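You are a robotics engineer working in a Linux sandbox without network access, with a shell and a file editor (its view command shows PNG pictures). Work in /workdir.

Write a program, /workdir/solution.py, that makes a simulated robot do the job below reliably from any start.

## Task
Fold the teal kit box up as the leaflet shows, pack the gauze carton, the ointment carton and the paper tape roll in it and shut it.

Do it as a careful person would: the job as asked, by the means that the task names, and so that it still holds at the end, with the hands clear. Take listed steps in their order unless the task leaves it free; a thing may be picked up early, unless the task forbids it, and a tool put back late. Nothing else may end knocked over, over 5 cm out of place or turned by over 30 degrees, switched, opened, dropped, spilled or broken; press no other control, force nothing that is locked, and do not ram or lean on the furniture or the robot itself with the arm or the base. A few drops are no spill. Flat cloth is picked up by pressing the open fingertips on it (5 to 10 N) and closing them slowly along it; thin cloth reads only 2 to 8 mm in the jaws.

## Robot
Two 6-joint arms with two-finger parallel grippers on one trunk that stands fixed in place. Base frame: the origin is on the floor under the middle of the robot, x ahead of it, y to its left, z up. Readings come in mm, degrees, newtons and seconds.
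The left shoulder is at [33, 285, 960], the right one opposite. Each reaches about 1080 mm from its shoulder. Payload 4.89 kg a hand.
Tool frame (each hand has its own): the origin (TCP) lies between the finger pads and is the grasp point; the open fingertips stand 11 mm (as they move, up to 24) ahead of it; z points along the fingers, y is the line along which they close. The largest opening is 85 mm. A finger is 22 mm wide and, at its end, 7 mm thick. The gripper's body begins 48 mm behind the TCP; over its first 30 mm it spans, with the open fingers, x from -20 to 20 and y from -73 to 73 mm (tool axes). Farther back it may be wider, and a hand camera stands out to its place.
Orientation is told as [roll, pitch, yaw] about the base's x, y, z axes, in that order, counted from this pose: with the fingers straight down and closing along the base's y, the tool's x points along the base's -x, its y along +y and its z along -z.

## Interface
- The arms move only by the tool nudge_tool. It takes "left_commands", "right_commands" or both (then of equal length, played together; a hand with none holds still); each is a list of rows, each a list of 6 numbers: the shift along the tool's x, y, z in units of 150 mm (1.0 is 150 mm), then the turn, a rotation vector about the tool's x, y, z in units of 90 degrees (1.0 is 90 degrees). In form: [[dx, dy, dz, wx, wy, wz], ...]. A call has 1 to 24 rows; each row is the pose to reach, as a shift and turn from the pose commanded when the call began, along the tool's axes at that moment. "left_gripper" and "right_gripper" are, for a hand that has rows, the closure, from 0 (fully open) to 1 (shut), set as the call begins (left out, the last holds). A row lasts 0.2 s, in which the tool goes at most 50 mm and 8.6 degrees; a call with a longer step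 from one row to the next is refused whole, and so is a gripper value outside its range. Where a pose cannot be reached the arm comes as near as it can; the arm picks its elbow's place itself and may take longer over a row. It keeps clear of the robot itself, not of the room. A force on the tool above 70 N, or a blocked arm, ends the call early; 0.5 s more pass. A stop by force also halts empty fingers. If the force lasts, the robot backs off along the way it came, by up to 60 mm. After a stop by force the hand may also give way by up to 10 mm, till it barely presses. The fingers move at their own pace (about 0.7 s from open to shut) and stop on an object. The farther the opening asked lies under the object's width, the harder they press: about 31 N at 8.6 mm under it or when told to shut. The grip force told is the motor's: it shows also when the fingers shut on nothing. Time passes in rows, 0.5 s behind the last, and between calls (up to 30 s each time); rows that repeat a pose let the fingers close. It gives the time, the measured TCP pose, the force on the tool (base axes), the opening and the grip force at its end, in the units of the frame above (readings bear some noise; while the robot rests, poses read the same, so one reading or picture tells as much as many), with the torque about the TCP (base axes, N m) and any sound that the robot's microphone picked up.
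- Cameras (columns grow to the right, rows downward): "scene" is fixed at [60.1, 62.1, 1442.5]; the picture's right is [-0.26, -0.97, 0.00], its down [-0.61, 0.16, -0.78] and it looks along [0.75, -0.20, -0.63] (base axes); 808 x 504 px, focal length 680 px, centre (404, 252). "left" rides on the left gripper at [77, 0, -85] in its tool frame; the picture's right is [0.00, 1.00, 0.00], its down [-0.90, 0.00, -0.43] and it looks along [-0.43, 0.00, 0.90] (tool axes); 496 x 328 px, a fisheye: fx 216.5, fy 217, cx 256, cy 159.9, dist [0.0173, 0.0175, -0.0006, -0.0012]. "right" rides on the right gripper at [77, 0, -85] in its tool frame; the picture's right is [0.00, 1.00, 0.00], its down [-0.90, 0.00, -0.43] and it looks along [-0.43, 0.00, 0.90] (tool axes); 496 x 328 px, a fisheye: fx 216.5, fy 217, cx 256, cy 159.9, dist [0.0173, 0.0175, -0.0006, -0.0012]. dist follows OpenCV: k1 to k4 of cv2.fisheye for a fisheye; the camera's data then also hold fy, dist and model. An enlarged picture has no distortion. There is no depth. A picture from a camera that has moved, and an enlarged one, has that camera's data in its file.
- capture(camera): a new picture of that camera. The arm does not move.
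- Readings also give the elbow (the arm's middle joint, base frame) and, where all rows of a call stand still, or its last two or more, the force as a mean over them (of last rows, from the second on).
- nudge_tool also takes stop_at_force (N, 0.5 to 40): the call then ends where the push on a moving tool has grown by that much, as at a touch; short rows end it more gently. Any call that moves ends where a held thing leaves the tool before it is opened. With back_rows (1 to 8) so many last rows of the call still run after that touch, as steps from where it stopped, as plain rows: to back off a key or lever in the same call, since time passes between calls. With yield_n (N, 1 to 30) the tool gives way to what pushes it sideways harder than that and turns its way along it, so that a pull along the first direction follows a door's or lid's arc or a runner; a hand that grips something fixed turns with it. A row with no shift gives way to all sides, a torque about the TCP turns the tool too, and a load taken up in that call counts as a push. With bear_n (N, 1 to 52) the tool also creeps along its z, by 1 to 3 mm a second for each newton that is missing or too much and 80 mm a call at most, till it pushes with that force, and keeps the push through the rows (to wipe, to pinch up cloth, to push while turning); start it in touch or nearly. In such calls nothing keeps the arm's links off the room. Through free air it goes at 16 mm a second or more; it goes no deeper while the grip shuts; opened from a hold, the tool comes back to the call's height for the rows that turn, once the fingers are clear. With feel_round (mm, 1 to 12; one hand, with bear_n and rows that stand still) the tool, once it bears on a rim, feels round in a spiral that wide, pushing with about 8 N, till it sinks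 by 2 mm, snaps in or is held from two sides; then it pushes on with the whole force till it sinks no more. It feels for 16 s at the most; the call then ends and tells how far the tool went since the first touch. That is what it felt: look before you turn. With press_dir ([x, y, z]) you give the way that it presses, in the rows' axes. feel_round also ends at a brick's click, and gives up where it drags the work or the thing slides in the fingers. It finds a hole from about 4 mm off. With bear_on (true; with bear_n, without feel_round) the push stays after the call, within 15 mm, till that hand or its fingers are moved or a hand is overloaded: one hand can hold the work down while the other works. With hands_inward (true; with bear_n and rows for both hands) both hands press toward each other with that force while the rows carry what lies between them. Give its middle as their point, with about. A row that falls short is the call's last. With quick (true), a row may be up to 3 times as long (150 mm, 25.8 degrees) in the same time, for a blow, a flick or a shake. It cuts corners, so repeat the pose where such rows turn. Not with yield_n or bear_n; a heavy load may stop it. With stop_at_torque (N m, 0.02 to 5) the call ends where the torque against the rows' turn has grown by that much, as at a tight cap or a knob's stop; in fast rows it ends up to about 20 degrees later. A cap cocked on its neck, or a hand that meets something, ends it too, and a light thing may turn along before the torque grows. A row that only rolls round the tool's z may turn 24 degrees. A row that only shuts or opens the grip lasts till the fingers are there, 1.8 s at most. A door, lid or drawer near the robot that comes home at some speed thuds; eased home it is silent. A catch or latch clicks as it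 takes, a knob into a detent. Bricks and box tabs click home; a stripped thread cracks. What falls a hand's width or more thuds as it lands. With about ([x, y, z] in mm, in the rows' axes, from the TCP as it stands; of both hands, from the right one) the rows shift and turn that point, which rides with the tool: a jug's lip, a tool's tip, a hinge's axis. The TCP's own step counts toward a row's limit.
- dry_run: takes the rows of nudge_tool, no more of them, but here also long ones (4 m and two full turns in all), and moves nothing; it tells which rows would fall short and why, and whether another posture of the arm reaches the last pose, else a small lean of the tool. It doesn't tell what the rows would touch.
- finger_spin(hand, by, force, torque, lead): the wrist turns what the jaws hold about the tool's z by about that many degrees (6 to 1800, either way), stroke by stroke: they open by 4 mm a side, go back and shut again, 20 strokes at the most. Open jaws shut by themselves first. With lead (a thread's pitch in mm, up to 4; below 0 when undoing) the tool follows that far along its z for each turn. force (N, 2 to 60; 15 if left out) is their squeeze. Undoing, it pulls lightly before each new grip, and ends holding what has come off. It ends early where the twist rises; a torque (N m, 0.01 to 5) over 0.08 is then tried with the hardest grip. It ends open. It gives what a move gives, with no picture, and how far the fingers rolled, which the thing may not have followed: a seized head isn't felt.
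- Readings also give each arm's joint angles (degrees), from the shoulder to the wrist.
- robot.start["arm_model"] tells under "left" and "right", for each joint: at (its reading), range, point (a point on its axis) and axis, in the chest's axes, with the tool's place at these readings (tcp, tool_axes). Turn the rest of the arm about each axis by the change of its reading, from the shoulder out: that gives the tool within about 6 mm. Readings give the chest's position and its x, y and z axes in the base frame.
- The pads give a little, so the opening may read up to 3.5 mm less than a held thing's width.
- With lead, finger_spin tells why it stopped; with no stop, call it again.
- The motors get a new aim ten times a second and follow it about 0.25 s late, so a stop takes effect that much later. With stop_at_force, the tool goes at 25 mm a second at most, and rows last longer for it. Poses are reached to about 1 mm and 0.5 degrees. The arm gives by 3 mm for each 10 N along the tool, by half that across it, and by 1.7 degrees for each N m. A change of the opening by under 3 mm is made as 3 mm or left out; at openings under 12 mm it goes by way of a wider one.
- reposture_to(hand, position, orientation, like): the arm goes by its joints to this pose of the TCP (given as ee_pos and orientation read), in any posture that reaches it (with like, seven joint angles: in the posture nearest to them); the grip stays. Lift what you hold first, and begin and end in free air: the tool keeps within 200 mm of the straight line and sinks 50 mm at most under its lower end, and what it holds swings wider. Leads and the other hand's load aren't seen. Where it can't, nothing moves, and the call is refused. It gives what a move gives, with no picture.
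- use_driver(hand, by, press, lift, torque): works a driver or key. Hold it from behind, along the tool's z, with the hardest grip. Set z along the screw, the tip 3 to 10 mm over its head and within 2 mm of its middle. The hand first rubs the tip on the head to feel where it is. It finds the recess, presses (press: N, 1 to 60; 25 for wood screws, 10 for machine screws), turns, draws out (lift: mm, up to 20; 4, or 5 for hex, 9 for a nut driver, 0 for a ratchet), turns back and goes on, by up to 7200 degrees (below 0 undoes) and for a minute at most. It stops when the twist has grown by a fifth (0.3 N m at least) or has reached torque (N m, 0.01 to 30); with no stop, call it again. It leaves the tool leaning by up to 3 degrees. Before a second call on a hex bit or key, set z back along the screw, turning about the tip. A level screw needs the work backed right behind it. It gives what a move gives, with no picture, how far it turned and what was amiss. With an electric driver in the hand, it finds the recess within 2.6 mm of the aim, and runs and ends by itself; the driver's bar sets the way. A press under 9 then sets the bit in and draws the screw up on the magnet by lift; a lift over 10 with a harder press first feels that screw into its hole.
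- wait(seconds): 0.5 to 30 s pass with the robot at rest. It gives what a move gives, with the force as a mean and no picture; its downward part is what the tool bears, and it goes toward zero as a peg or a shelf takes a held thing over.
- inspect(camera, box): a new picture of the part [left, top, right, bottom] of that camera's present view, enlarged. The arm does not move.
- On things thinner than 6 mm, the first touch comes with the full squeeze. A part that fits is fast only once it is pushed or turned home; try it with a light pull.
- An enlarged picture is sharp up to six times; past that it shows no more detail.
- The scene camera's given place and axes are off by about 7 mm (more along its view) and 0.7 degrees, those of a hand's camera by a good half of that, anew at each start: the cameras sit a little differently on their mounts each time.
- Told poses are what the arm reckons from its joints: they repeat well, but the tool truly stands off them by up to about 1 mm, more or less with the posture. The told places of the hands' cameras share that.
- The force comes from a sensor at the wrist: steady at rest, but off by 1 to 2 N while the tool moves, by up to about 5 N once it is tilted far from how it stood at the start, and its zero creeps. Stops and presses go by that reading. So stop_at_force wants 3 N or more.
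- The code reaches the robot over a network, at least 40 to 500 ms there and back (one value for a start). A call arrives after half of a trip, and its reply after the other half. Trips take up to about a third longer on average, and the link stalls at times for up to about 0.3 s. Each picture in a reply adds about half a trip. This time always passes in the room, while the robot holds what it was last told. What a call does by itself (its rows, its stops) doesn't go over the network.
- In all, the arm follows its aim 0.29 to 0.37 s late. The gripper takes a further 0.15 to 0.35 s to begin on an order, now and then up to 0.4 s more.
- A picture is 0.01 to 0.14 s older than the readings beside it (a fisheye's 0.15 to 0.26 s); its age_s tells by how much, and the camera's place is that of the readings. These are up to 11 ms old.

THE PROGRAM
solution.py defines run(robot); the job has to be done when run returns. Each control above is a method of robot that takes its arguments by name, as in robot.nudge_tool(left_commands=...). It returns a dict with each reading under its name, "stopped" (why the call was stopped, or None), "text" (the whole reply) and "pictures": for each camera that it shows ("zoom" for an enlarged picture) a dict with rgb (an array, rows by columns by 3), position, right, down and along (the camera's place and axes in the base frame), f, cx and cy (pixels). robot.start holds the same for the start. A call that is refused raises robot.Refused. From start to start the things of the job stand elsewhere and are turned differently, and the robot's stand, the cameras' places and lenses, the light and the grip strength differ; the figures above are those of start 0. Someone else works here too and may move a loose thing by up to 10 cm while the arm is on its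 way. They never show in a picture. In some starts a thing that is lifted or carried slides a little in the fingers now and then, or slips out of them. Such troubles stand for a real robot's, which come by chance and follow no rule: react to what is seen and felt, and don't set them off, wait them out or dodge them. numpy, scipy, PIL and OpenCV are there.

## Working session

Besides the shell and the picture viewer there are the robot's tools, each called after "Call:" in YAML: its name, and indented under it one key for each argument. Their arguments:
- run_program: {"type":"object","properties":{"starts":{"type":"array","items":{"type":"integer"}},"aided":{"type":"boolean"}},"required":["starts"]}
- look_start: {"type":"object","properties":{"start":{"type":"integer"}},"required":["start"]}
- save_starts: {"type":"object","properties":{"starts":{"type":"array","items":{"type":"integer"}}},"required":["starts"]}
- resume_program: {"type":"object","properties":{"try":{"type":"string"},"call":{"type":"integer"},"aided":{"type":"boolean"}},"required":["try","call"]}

Start 0 reads:
time_s: 0.0
left_ee_pos: [637.7, 169.4, 972.0]
left_orientation: [0.0, -0.1, 0.0]
left_force: [0.0, 0.0, 0.0]
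left_wrist_torque: [0.0, 0.0, 0.0]
left_grip_width: 85.3
left_grip_force: 0.1
left_joint angles: [11.2, 20.7, 0.0, 90.8, 111.6, 90.0, 11.1]
left_elbow: [206.1, 383.9, 1358.0]
right_ee_pos: [663.7, -305.6, 985.4]
right_orientation: [0.0, -0.1, -0.1]
right_force: [0.0, 0.0, 0.0]
right_wrist_torque: [0.0, 0.0, 0.0]
right_grip_width: 85.3
right_grip_force: 0.1
right_joint angles: [-1.8, 18.1, 0.0, 92.3, 110.5, 90.0, -1.7]
right_elbow: [191.9, -416.9, 1363.9]
chest position: [-0.4, 0.0, 960.1]
chest axes: [[1.0, -0.0002, 0.0], [0.0002, 1.0, 0.0], [0.0, 0.0, 1.0]]
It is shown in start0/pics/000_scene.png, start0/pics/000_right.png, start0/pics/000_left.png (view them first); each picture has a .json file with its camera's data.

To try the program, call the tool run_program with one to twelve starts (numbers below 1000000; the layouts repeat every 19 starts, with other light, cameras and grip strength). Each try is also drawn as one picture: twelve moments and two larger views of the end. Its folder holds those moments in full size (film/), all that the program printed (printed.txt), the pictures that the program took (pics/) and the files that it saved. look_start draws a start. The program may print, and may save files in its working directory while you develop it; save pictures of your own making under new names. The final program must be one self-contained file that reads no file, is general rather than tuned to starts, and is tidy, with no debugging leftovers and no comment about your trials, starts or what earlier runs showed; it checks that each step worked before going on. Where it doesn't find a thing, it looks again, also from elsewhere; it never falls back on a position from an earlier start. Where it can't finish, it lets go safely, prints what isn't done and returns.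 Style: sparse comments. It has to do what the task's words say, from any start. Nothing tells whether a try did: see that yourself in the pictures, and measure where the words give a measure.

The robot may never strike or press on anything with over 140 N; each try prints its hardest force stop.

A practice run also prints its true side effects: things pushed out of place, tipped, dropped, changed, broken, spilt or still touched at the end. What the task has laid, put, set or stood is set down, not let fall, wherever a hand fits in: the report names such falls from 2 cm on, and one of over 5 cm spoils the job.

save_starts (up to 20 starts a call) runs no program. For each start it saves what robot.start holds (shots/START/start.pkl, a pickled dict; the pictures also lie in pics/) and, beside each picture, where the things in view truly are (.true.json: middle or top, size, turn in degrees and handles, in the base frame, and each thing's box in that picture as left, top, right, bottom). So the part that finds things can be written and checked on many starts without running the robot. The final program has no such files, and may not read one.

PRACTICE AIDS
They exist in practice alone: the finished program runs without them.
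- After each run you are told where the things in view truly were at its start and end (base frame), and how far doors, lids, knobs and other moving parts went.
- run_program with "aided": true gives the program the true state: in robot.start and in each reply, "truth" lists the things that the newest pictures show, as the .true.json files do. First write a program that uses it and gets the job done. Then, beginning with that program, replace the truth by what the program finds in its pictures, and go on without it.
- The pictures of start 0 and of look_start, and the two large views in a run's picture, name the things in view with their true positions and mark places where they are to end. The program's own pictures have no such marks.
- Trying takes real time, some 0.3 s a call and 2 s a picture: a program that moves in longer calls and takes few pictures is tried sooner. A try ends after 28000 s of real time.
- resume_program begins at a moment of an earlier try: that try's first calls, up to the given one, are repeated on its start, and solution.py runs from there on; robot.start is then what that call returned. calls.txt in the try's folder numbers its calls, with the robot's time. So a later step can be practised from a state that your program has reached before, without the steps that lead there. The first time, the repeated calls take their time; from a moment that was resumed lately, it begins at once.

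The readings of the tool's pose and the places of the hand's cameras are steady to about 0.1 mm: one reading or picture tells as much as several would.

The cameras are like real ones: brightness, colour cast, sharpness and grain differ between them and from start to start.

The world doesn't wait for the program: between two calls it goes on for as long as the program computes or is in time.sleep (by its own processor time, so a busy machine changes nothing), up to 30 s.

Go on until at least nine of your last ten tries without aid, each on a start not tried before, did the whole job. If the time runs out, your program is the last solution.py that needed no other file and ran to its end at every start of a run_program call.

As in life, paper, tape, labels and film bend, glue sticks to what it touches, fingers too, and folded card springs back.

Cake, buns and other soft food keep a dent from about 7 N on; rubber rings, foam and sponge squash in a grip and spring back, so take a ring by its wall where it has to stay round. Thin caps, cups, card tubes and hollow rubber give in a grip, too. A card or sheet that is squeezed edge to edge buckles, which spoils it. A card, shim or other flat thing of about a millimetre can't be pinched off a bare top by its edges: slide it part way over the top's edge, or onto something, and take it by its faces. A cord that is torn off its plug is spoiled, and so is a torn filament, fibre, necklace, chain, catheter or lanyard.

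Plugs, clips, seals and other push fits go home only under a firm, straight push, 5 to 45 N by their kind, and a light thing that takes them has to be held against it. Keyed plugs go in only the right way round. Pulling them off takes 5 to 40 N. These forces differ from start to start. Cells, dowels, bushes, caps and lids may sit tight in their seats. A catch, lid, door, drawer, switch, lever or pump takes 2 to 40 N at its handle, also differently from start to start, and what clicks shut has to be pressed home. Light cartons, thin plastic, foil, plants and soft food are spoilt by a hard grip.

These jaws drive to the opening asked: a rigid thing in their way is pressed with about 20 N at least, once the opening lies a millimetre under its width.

```bash
cd /workdir; ls -laR . | head -50; cat start0/pics/*.json; nproc; python3 -c "import cv2, scipy, numpy; print(cv2.__version__, scipy.__version__, numpy.__version__)"
```

```text
.:
total 16
drwxr-xr-x  4 agent agent 4096 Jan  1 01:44 .
drwxr-xr-x 22 root  root  4096 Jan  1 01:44 ..
drwxr-xr-x  2 agent agent 4096 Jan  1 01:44 pics
drwxr-xr-x  3 agent agent 4096 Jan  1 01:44 start0

./pics:
total 8
drwxr-xr-x 2 agent agent 4096 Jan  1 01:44 .
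drwxr-xr-x 4 agent agent 4096 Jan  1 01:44 ..

./start0:
total 12
drwxr-xr-x 3 agent agent 4096 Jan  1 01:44 .
drwxr-xr-x 4 agent agent 4096 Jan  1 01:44 ..
drwxr-xr-x 2 agent agent 4096 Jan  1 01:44 pics

./start0/pics:
total 980
drwxr-xr-x 2 agent agent   4096 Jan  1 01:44 .
drwxr-xr-x 3 agent agent   4096 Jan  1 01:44 ..
-rw-r--r-- 1 agent agent    269 Jan  1  1970 000_left.json
-rw-r--r-- 1 agent agent 222337 Jan  1  1970 000_left.png
-rw-r--r-- 1 agent agent    272 Jan  1  1970 000_right.json
-rw-r--r-- 1 agent agent 210996 Jan  1  1970 000_right.png
-rw-r--r-- 1 agent agent    194 Jan  1  1970 000_scene.json
-rw-r--r-- 1 agent agent 543581 Jan  1  1970 000_scene.png
{"position": [560.1, 169.6, 1056.4], "right": [-0.0, 1.0, -0.0009], "down": [0.9025, 0.0004, 0.4307], "along": [0.4307, -0.0007, -0.9025], "f": 216.5, "cx": 256.0, "cy": 159.9, "fy": 217.0, "dist": [0.0173, 0.0175, -0.0006, -0.0012], "model": "fisheye", "age_s": 0.204}{"position": [586.2, -305.6, 1069.6], "right": [0.0012, 1.0, -0.001], "down": [0.9027, -0.0007, 0.4302], "along": [0.4302, -0.0014, -0.9027], "f": 216.5, "cx": 256.0, "cy": 159.9, "fy": 217.0, "dist": [0.0173, 0.0175, -0.0006, -0.0012], "model": "fisheye", "age_s": 0.235}{"position": [60.1, 62.1, 1442.5], "right": [-0.2585, -0.966, 0.0], "down": [-0.6058, 0.1621, -0.7789], "along": [0.7525, -0.2013, -0.6271], "f": 680.2, "cx": 404.0, "cy": 252.0, "age_s": 0.021}2
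4.12.0 1.16.1 2.3.5
```

View /workdir/start0/pics/000_scene.png

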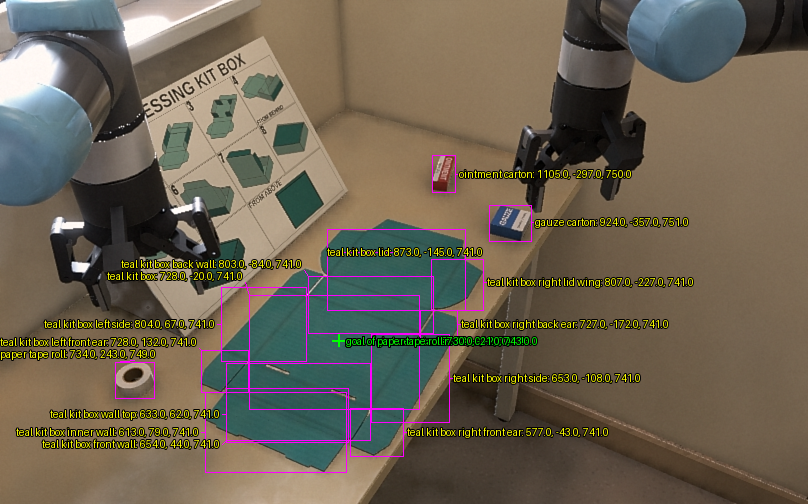

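View /workdir/start0/pics/000_left.png

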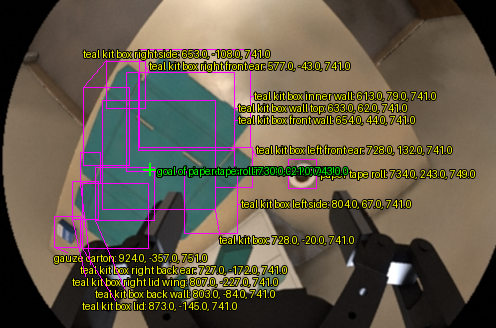

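View /workdir/start0/pics/000_right.png

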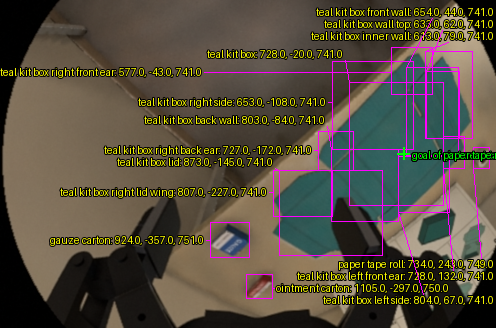

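Call:
save_starts:
  starts: [0,1,2,3,4,5,6,7,8,9,10,11,12,13,14,15,16,17,18]

```text
shots/0: start.pkl, pics/000_scene.true.json, pics/000_right.true.json, pics/000_left.true.json
shots/1: start.pkl, pics/000_scene.true.json, pics/000_right.true.json, pics/000_left.true.json
shots/2: start.pkl, pics/000_scene.true.json, pics/000_right.true.json, pics/000_left.true.json
shots/3: start.pkl, pics/000_scene.true.json, pics/000_right.true.json, pics/000_left.true.json
shots/4: start.pkl, pics/000_scene.true.json, pics/000_right.true.json, pics/000_left.true.json
shots/5: start.pkl, pics/000_scene.true.json, pics/000_right.true.json, pics/000_left.true.json
shots/6: start.pkl, pics/000_scene.true.json, pics/000_right.true.json, pics/000_left.true.json
shots/7: start.pkl, pics/000_scene.true.json, pics/000_right.true.json, pics/000_left.true.json
shots/8: start.pkl, pics/000_scene.true.json, pics/000_right.true.json, pics/000_left.true.json
shots/9: start.pkl, pics/000_scene.true.json, pics/000_right.true.json, pics/000_left.true.json
shots/10: start.pkl, pics/000_scene.true.json, pics/000_right.true.json, pics/000_left.true.json
shots/11: start.pkl, pics/000_scene.true.json, pics/000_right.true.json, pics/000_left.true.json
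shots/12: start.pkl, pics/000_scene.true.json, pics/000_right.true.json, pics/000_left.true.json
shots/13: start.pkl, pics/000_scene.true.json, pics/000_right.true.json, pics/000_left.true.json
shots/14: start.pkl, pics/000_scene.true.json, pics/000_right.true.json, pics/000_left.true.json
shots/15: start.pkl, pics/000_scene.true.json, pics/000_right.true.json, pics/000_left.true.json
shots/16: start.pkl, pics/000_scene.true.json, pics/000_right.true.json, pics/000_left.true.json
shots/17: start.pkl, pics/000_scene.true.json, pics/000_right.true.json, pics/000_left.true.json
shots/18: start.pkl, pics/000_scene.true.json, pics/000_right.true.json, pics/000_left.true.json
```

```bash
cd /workdir; ls shots/0/pics; cat shots/0/pics/000_scene.true.json; python3 -c "
import pickle
d=pickle.load(open('shots/0/start.pkl','rb'))
for k,v in d.items():
    if k!='pictures': print(k,v)
print({k:list(v.keys()) for k,v in d['pictures'].items()})
"
```

```text
000_left.json
000_left.png
000_left.true.json
000_right.json
000_right.png
000_right.true.json
000_scene.json
000_scene.png
000_scene.true.json
{"time_s": 0.0, "things": [{"name": "teal kit box", "centre": [728.0, -20.0, 741.0], "size": [183.0, 148.0, 3.0], "yaw": -131.0, "tilt": 0, "foot_top_z": [740.0, 743.0], "box": [249, 295, 419, 409]}, {"name": "gauze carton", "centre": [924.0, -357.0, 751.0], "size": [58.0, 55.0, 22.0], "yaw": -38.0, "tilt": 0, "foot_top_z": [740.0, 762.0], "box": [489, 205, 531, 241]}, {"name": "teal kit box inside", "top": [730.0, -21.0, 743.0], "size": [156.0, 111.0], "yaw": -131.0}, {"name": "ointment carton", "centre": [1105.0, -297.0, 750.0], "size": [92.0, 28.0, 21.0], "yaw": 153.0, "tilt": 0, "foot_top_z": [740.0, 761.0], "box": [432, 155, 455, 192]}, {"name": "paper tape roll", "centre": [734.0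, 243.0, 749.0], "size": [44.0, 44.0, 19.0], "yaw": -72.0, "tilt": 0, "foot_top_z": [740.0, 759.0], "box": [115, 362, 154, 398]}, {"name": "teal kit box inner wall", "centre": [613.0, 79.0, 741.0], "handles": [[601.0, 89.0, 741.0]], "moves": "turns", "axis": [0.65, 0.76, 0.0], "pivot": [631.0, 64.0, 741.0], "now": 0.0, "shut_open": [90.0, 0.0], "box": [205, 392, 346, 472]}, {"name": "teal kit box left front ear", "centre": [728.0, 132.0, 741.0], "handles": [[704.0, 140.0, 741.0]], "moves": "turns", "axis": [0.65, 0.76, 0.0], "pivot": [751.0, 114.0, 741.0], "now": -0.0, "shut_open": [90.0, 0.0], "box": [201, 350, 248, 392]}, {"name": "teal kit box wall top", "centre": [633.0, 62.0, 741.0], "moves": "turns", "axis": [0.65, 0.76, 0.0], "pivot": [636.0, 59.0, 741.0], "now": -0.0, "shut_open": [90.0, 0.0], "box": [226, 388, 348, 442]}, {"name": "teal kit box front wall", "centre": [654.0, 44.0, 741.0], "moves": "turns", "axis": [0.65, 0.76, 0.0], "pivot": [672.0, 28.0, 741.0], "now": -0.0, "shut_open": [90.0, 0.0], "box": [226, 363, 370, 440]}, {"name": "teal kit box right back ear", "centre": [727.0, -172.0, 741.0], "handles": [[745.0, -182.0, 741.0]], "moves": "turns", "axis": [-0.65, -0.76, 0.0], "pivot": [706.0, -155.0, 741.0], "now": 0.0, "shut_open": [90.0, 0.0], "box": [420, 310, 457, 344]}, {"name": "teal kit box right lid wing", "centre": [807.0, -227.0, 741.0], "handles": [[806.0, -244.0, 741.0]], "moves": "turns", "axis": [-0.76, 0.65, 0.0], "pivot": [817.0, -211.0, 741.0], "now": 0.0, "shut_open": [90.0, 0.0], "box": [431, 259, 483, 310]}, {"name": "teal kit box left side", "centre": [804.0, 67.0, 741.0], "moves": "turns", "axis": [0.76, -0.65, 0.0], "pivot": [788.0, 49.0, 741.0], "now": 0.0, "shut_open": [90.0, 0.0], "box": [221, 287, 306, 361]}, {"name": "teal kit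 box right side", "centre": [653.0, -108.0, 741.0], "moves": "turns", "axis": [-0.76, 0.65, 0.0], "pivot": [669.0, -90.0, 741.0], "now": 0.0, "shut_open": [90.0, 0.0], "box": [371, 334, 449, 422]}, {"name": "teal kit box right front ear", "centre": [577.0, -43.0, 741.0], "handles": [[563.0, -25.0, 741.0]], "moves": "turns", "axis": [0.65, 0.76, 0.0], "pivot": [599.0, -62.0, 741.0], "now": -0.0, "shut_open": [90.0, 0.0], "box": [350, 408, 403, 456]}, {"name": "teal kit box back wall", "centre": [803.0, -84.0, 741.0], "moves": "turns", "axis": [-0.65, -0.76, 0.0], "pivot": [785.0, -69.0, 741.0], "now": -0.0, "shut_open": [90.0, 0.0], "box": [308, 276, 433, 333]}, {"name": "teal kit box lid", "centre": [873.0, -145.0, 741.0], "moves": "turns", "axis": [-0.65, -0.76, 0.0], "pivot": [821.0, -100.0, 741.0], "now": 0.0, "shut_open": [90.0, 0.0], "box": [327, 229, 465, 310]}]}stopped None
text time_s: 0.0
left_ee_pos: [637.7, 169.4, 972.0]
left_orientation: [0.0, -0.1, 0.0]
left_force: [0.0, 0.0, 0.0]
left_wrist_torque: [0.0, 0.0, 0.0]
left_grip_width: 85.3
left_grip_force: 0.1
left_joint angles: [11.2, 20.7, 0.0, 90.8, 111.6, 90.0, 11.1]
left_elbow: [206.1, 383.9, 1358.0]
right_ee_pos: [663.7, -305.6, 985.4]
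right_orientation: [0.0, -0.1, -0.1]
right_force: [0.0, 0.0, 0.0]
right_wrist_torque: [0.0, 0.0, 0.0]
right_grip_width: 85.3
right_grip_force: 0.1
right_joint angles: [-1.8, 18.1, 0.0, 92.3, 110.5, 90.0, -1.7]
right_elbow: [191.9, -416.9, 1363.9]
chest position: [-0.4, 0.0, 960.1]
chest axes: [[1.0, -0.0002, 0.0], [0.0002, 1.0, 0.0], [0.0, 0.0, 1.0]]
time_s 0.0
left_ee_pos [637.7, 169.4, 972.0]
left_orientation [0.0, -0.1, 0.0]
left_force [0.0, 0.0, 0.0]
left_wrist_torque [0.0, 0.0, 0.0]
left_grip_width 85.3
left_grip_force 0.1
left_joint angles [11.2, 20.7, 0.0, 90.8, 111.6, 90.0, 11.1]
left_elbow [206.1, 383.9, 1358.0]
right_ee_pos [663.7, -305.6, 985.4]
right_orientation [0.0, -0.1, -0.1]
right_force [0.0, 0.0, 0.0]
right_wrist_torque [0.0, 0.0, 0.0]
right_grip_width 85.3
right_grip_force 0.1
right_joint angles [-1.8, 18.1, 0.0, 92.3, 110.5, 90.0, -1.7]
right_elbow [191.9, -416.9, 1363.9]
chest position [-0.4, 0.0, 960.1]
chest axes [[1.0, -0.0002, 0.0], [0.0002, 1.0, 0.0], [0.0, 0.0, 1.0]]
arm_model {'left': {'at': [11.16, 20.68, 0.0, 90.81, 111.58, 90.0, 11.14], 'range': [[-170.0, 170.0], [-95.0, 112.0], [0.0, 0.0], [2.0, 164.0], [-66.0, 273.0], [-170.0, 170.0], [-175.0, 175.0]], 'point': [[60.0, 420.0, 0.0], [33.3, 284.6, 0.0], [33.3, 284.6, 0.0], [205.9, 384.1, 397.6], [563.7, 313.4, 254.0], [539.1, 188.9, 254.0], [637.4, 169.5, 154.2]], 'axis': [[0.0, 0.0, -1.0], [0.1936, 0.9811, 0.0], [0.0, 0.0, 0.0], [0.1936, 0.9811, 0.0], [-0.1936, -0.9811, 0.0], [0.9811, -0.1936, 0.0015], [-0.0015, 0.0003, 1.0]], 'slides': [False, False, False, False, False, False, False], 'tcp': [637.6, 169.4, 12.1], 'tool_axes': [[-1.0, 0.0005, -0.0015], [0.0005, 1.0, -0.0003], [0.0015, -0.0003, -1.0]]}, 'right': {'at': [-1.82, 18.08, 0.0, 92.32, 110.46, 90.02, -1.72], 'range': [[-170.0, 170.0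], [-95.0, 112.0], [0.0, 0.0], [2.0, 164.0], [-66.0, 273.0], [-170.0, 170.0], [-175.0, 175.0]], 'point': [[60.0, -420.0, 0.0], [64.4, -282.1, 0.0], [64.4, -282.1, 0.0], [192.1, -417.2, 404.0], [559.3, -428.9, 267.3], [563.3, -301.9, 267.3], [663.4, -305.2, 167.4]], 'axis': [[0.0, 0.0, 1.0], [0.0318, 0.9995, 0.0], [0.0, 0.0, 0.0], [0.0318, 0.9995, 0.0], [-0.0318, -0.9995, 0.0], [-0.9995, 0.0318, -0.0011], [0.001, -0.0005, -1.0]], 'slides': [False, False, False, False, False, False, False], 'tcp': [663.5, -305.2, 25.4], 'tool_axes': [[-1.0, 0.0017, -0.001], [0.0017, 1.0, -0.0005], [0.001, -0.0005, -1.0]]}}
{'scene': ['position', 'right', 'down', 'along', 'f', 'cx', 'cy', 'age_s', 'rgb'], 'right': ['position', 'right', 'down', 'along', 'f', 'cx', 'cy', 'fy', 'dist', 'model', 'age_s', 'rgb'], 'left': ['position', 'right', 'down', 'along', 'f', 'cx', 'cy', 'fy', 'dist', 'model', 'age_s', 'rgb']}
```

```bash
cd /workdir; python3 -c "
import pickle,cv2,numpy as np
ims=[]
for i in range(19):
    d=pickle.load(open(f'shots/{i}/start.pkl','rb'))
    im=d['pictures']['scene']['rgb'][:,:,::-1].copy()
    cv2.putText(im,str(i),(10,40),0,1.5,(0,0,255),3)
    ims.append(im)
    print(i,im.shape,d['pictures']['scene']['position'],d['pictures']['scene']['f'],d['left_ee_pos'],d['right_ee_pos'],d['chest position'])
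ims=[cv2.resize(i,(808,504)) for i in ims]
ims.append(ims[0]*0)
for k in range(0,20,4):
    cv2.imwrite(f'/tmp/m{k//4}.png',np.vstack([np.hstack(ims[k:k+2]),np.hstack(ims[k+2:k+4])]))
"
```

```text
0 (504, 808, 3) [  60.1   62.1 1442.5] 680.2 [637.7, 169.4, 972.0] [663.7, -305.6, 985.4] [-0.4, 0.0, 960.1]
1 (504, 808, 3) [  98.5   78.5 1545.1] 493.7 [558.0, 58.3, 1037.2] [576.2, -485.2, 1014.5] [-0.0, -0.2, 960.1]
2 (504, 808, 3) [  16.7  -11.6 1845.5] 692.4 [404.7, 477.3, 1078.2] [560.4, 23.6, 1059.1] [-0.0, 0.0, 959.7]
3 (504, 808, 3) [ 296.1 -266.9 1814. ] 638.4 [594.6, 51.1, 1007.2] [547.4, -592.1, 972.8] [-0.2, 0.0, 960.0]
4 (504, 808, 3) [ 154.1  -93.5 1563.5] 561.0 [546.9, 124.6, 1049.9] [462.8, -373.0, 1056.8] [-0.1, -0.2, 959.9]
5 (504, 808, 3) [ -31.6 -199.3 1479.8] 692.4 [645.5, 43.2, 994.4] [650.6, -459.2, 971.6] [-0.0, -0.0, 960.0]
6 (504, 808, 3) [ 152.3   38.8 1512.6] 548.9 [390.4, 402.3, 974.3] [558.1, -50.7, 1008.3] [-0.0, 0.0, 959.9]
7 (504, 808, 3) [ 113.1   80.3 1458.5] 518.8 [609.5, 94.0, 1012.1] [648.9, -451.1, 1058.5] [0.0, 0.2, 960.0]
8 (504, 808, 3) [ -20.1  109.6 1369.8] 677.8 [665.1, 149.3, 1011.8] [481.9, -376.6, 1063.8] [-0.0, -0.2, 959.9]
9 (504, 808, 3) [ 179.5 -207.7 1621.8] 567.8 [555.1, 79.7, 1055.2] [508.1, -473.4, 1014.4] [0.0, 0.0, 960.0]
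10 (504, 808, 3) [ -37.9   43.5 1845.5] 692.4 [589.8, 201.4, 985.3] [532.8, -331.9, 1003.3] [0.1, 0.0, 959.9]
11 (504, 808, 3) [ 165.1  -60.3 1667.2] 547.1 [531.4, 178.9, 1045.0] [554.7, -284.5, 986.8] [0.1, 0.1, 960.0]
12 (504, 808, 3) [-101.1 -305.9 1683.6] 692.4 [524.5, 437.1, 1039.8] [560.1, 5.6, 1077.5] [-0.1, 0.0, 960.0]
13 (504, 808, 3) [ 744.2 -580.7 1793.2] 431.6 [542.3, 142.1, 1026.9] [559.2, -350.1, 973.9] [-0.1, 0.1, 959.9]
14 (504, 808, 3) [  42.6   73.5 1442.9] 582.2 [524.8, 517.1, 982.6] [560.2, 29.9, 1023.6] [0.1, -0.0, 960.0]
15 (504, 808, 3) [-115.6   -7.1 1768.9] 692.4 [526.8, 192.1, 1062.8] [701.7, -341.0, 1039.9] [0.0, -0.1, 960.0]
16 (504, 808, 3) [-184.9  -62.  1805.2] 692.4 [556.9, 66.2, 1052.7] [596.0, -478.9, 1003.4] [0.1, -0.0, 959.9]
17 (504, 808, 3) [ -88.   127.3 1384.3] 692.4 [559.6, 32.9, 1075.3] [586.2, -532.3, 1022.7] [0.3, 0.0, 960.0]
18 (504, 808, 3) [  55.8  -77.6 1460.3] 571.4 [505.3, 486.4, 1015.4] [642.5, -109.0, 1029.6] [0.0, 0.0, 959.8]
```

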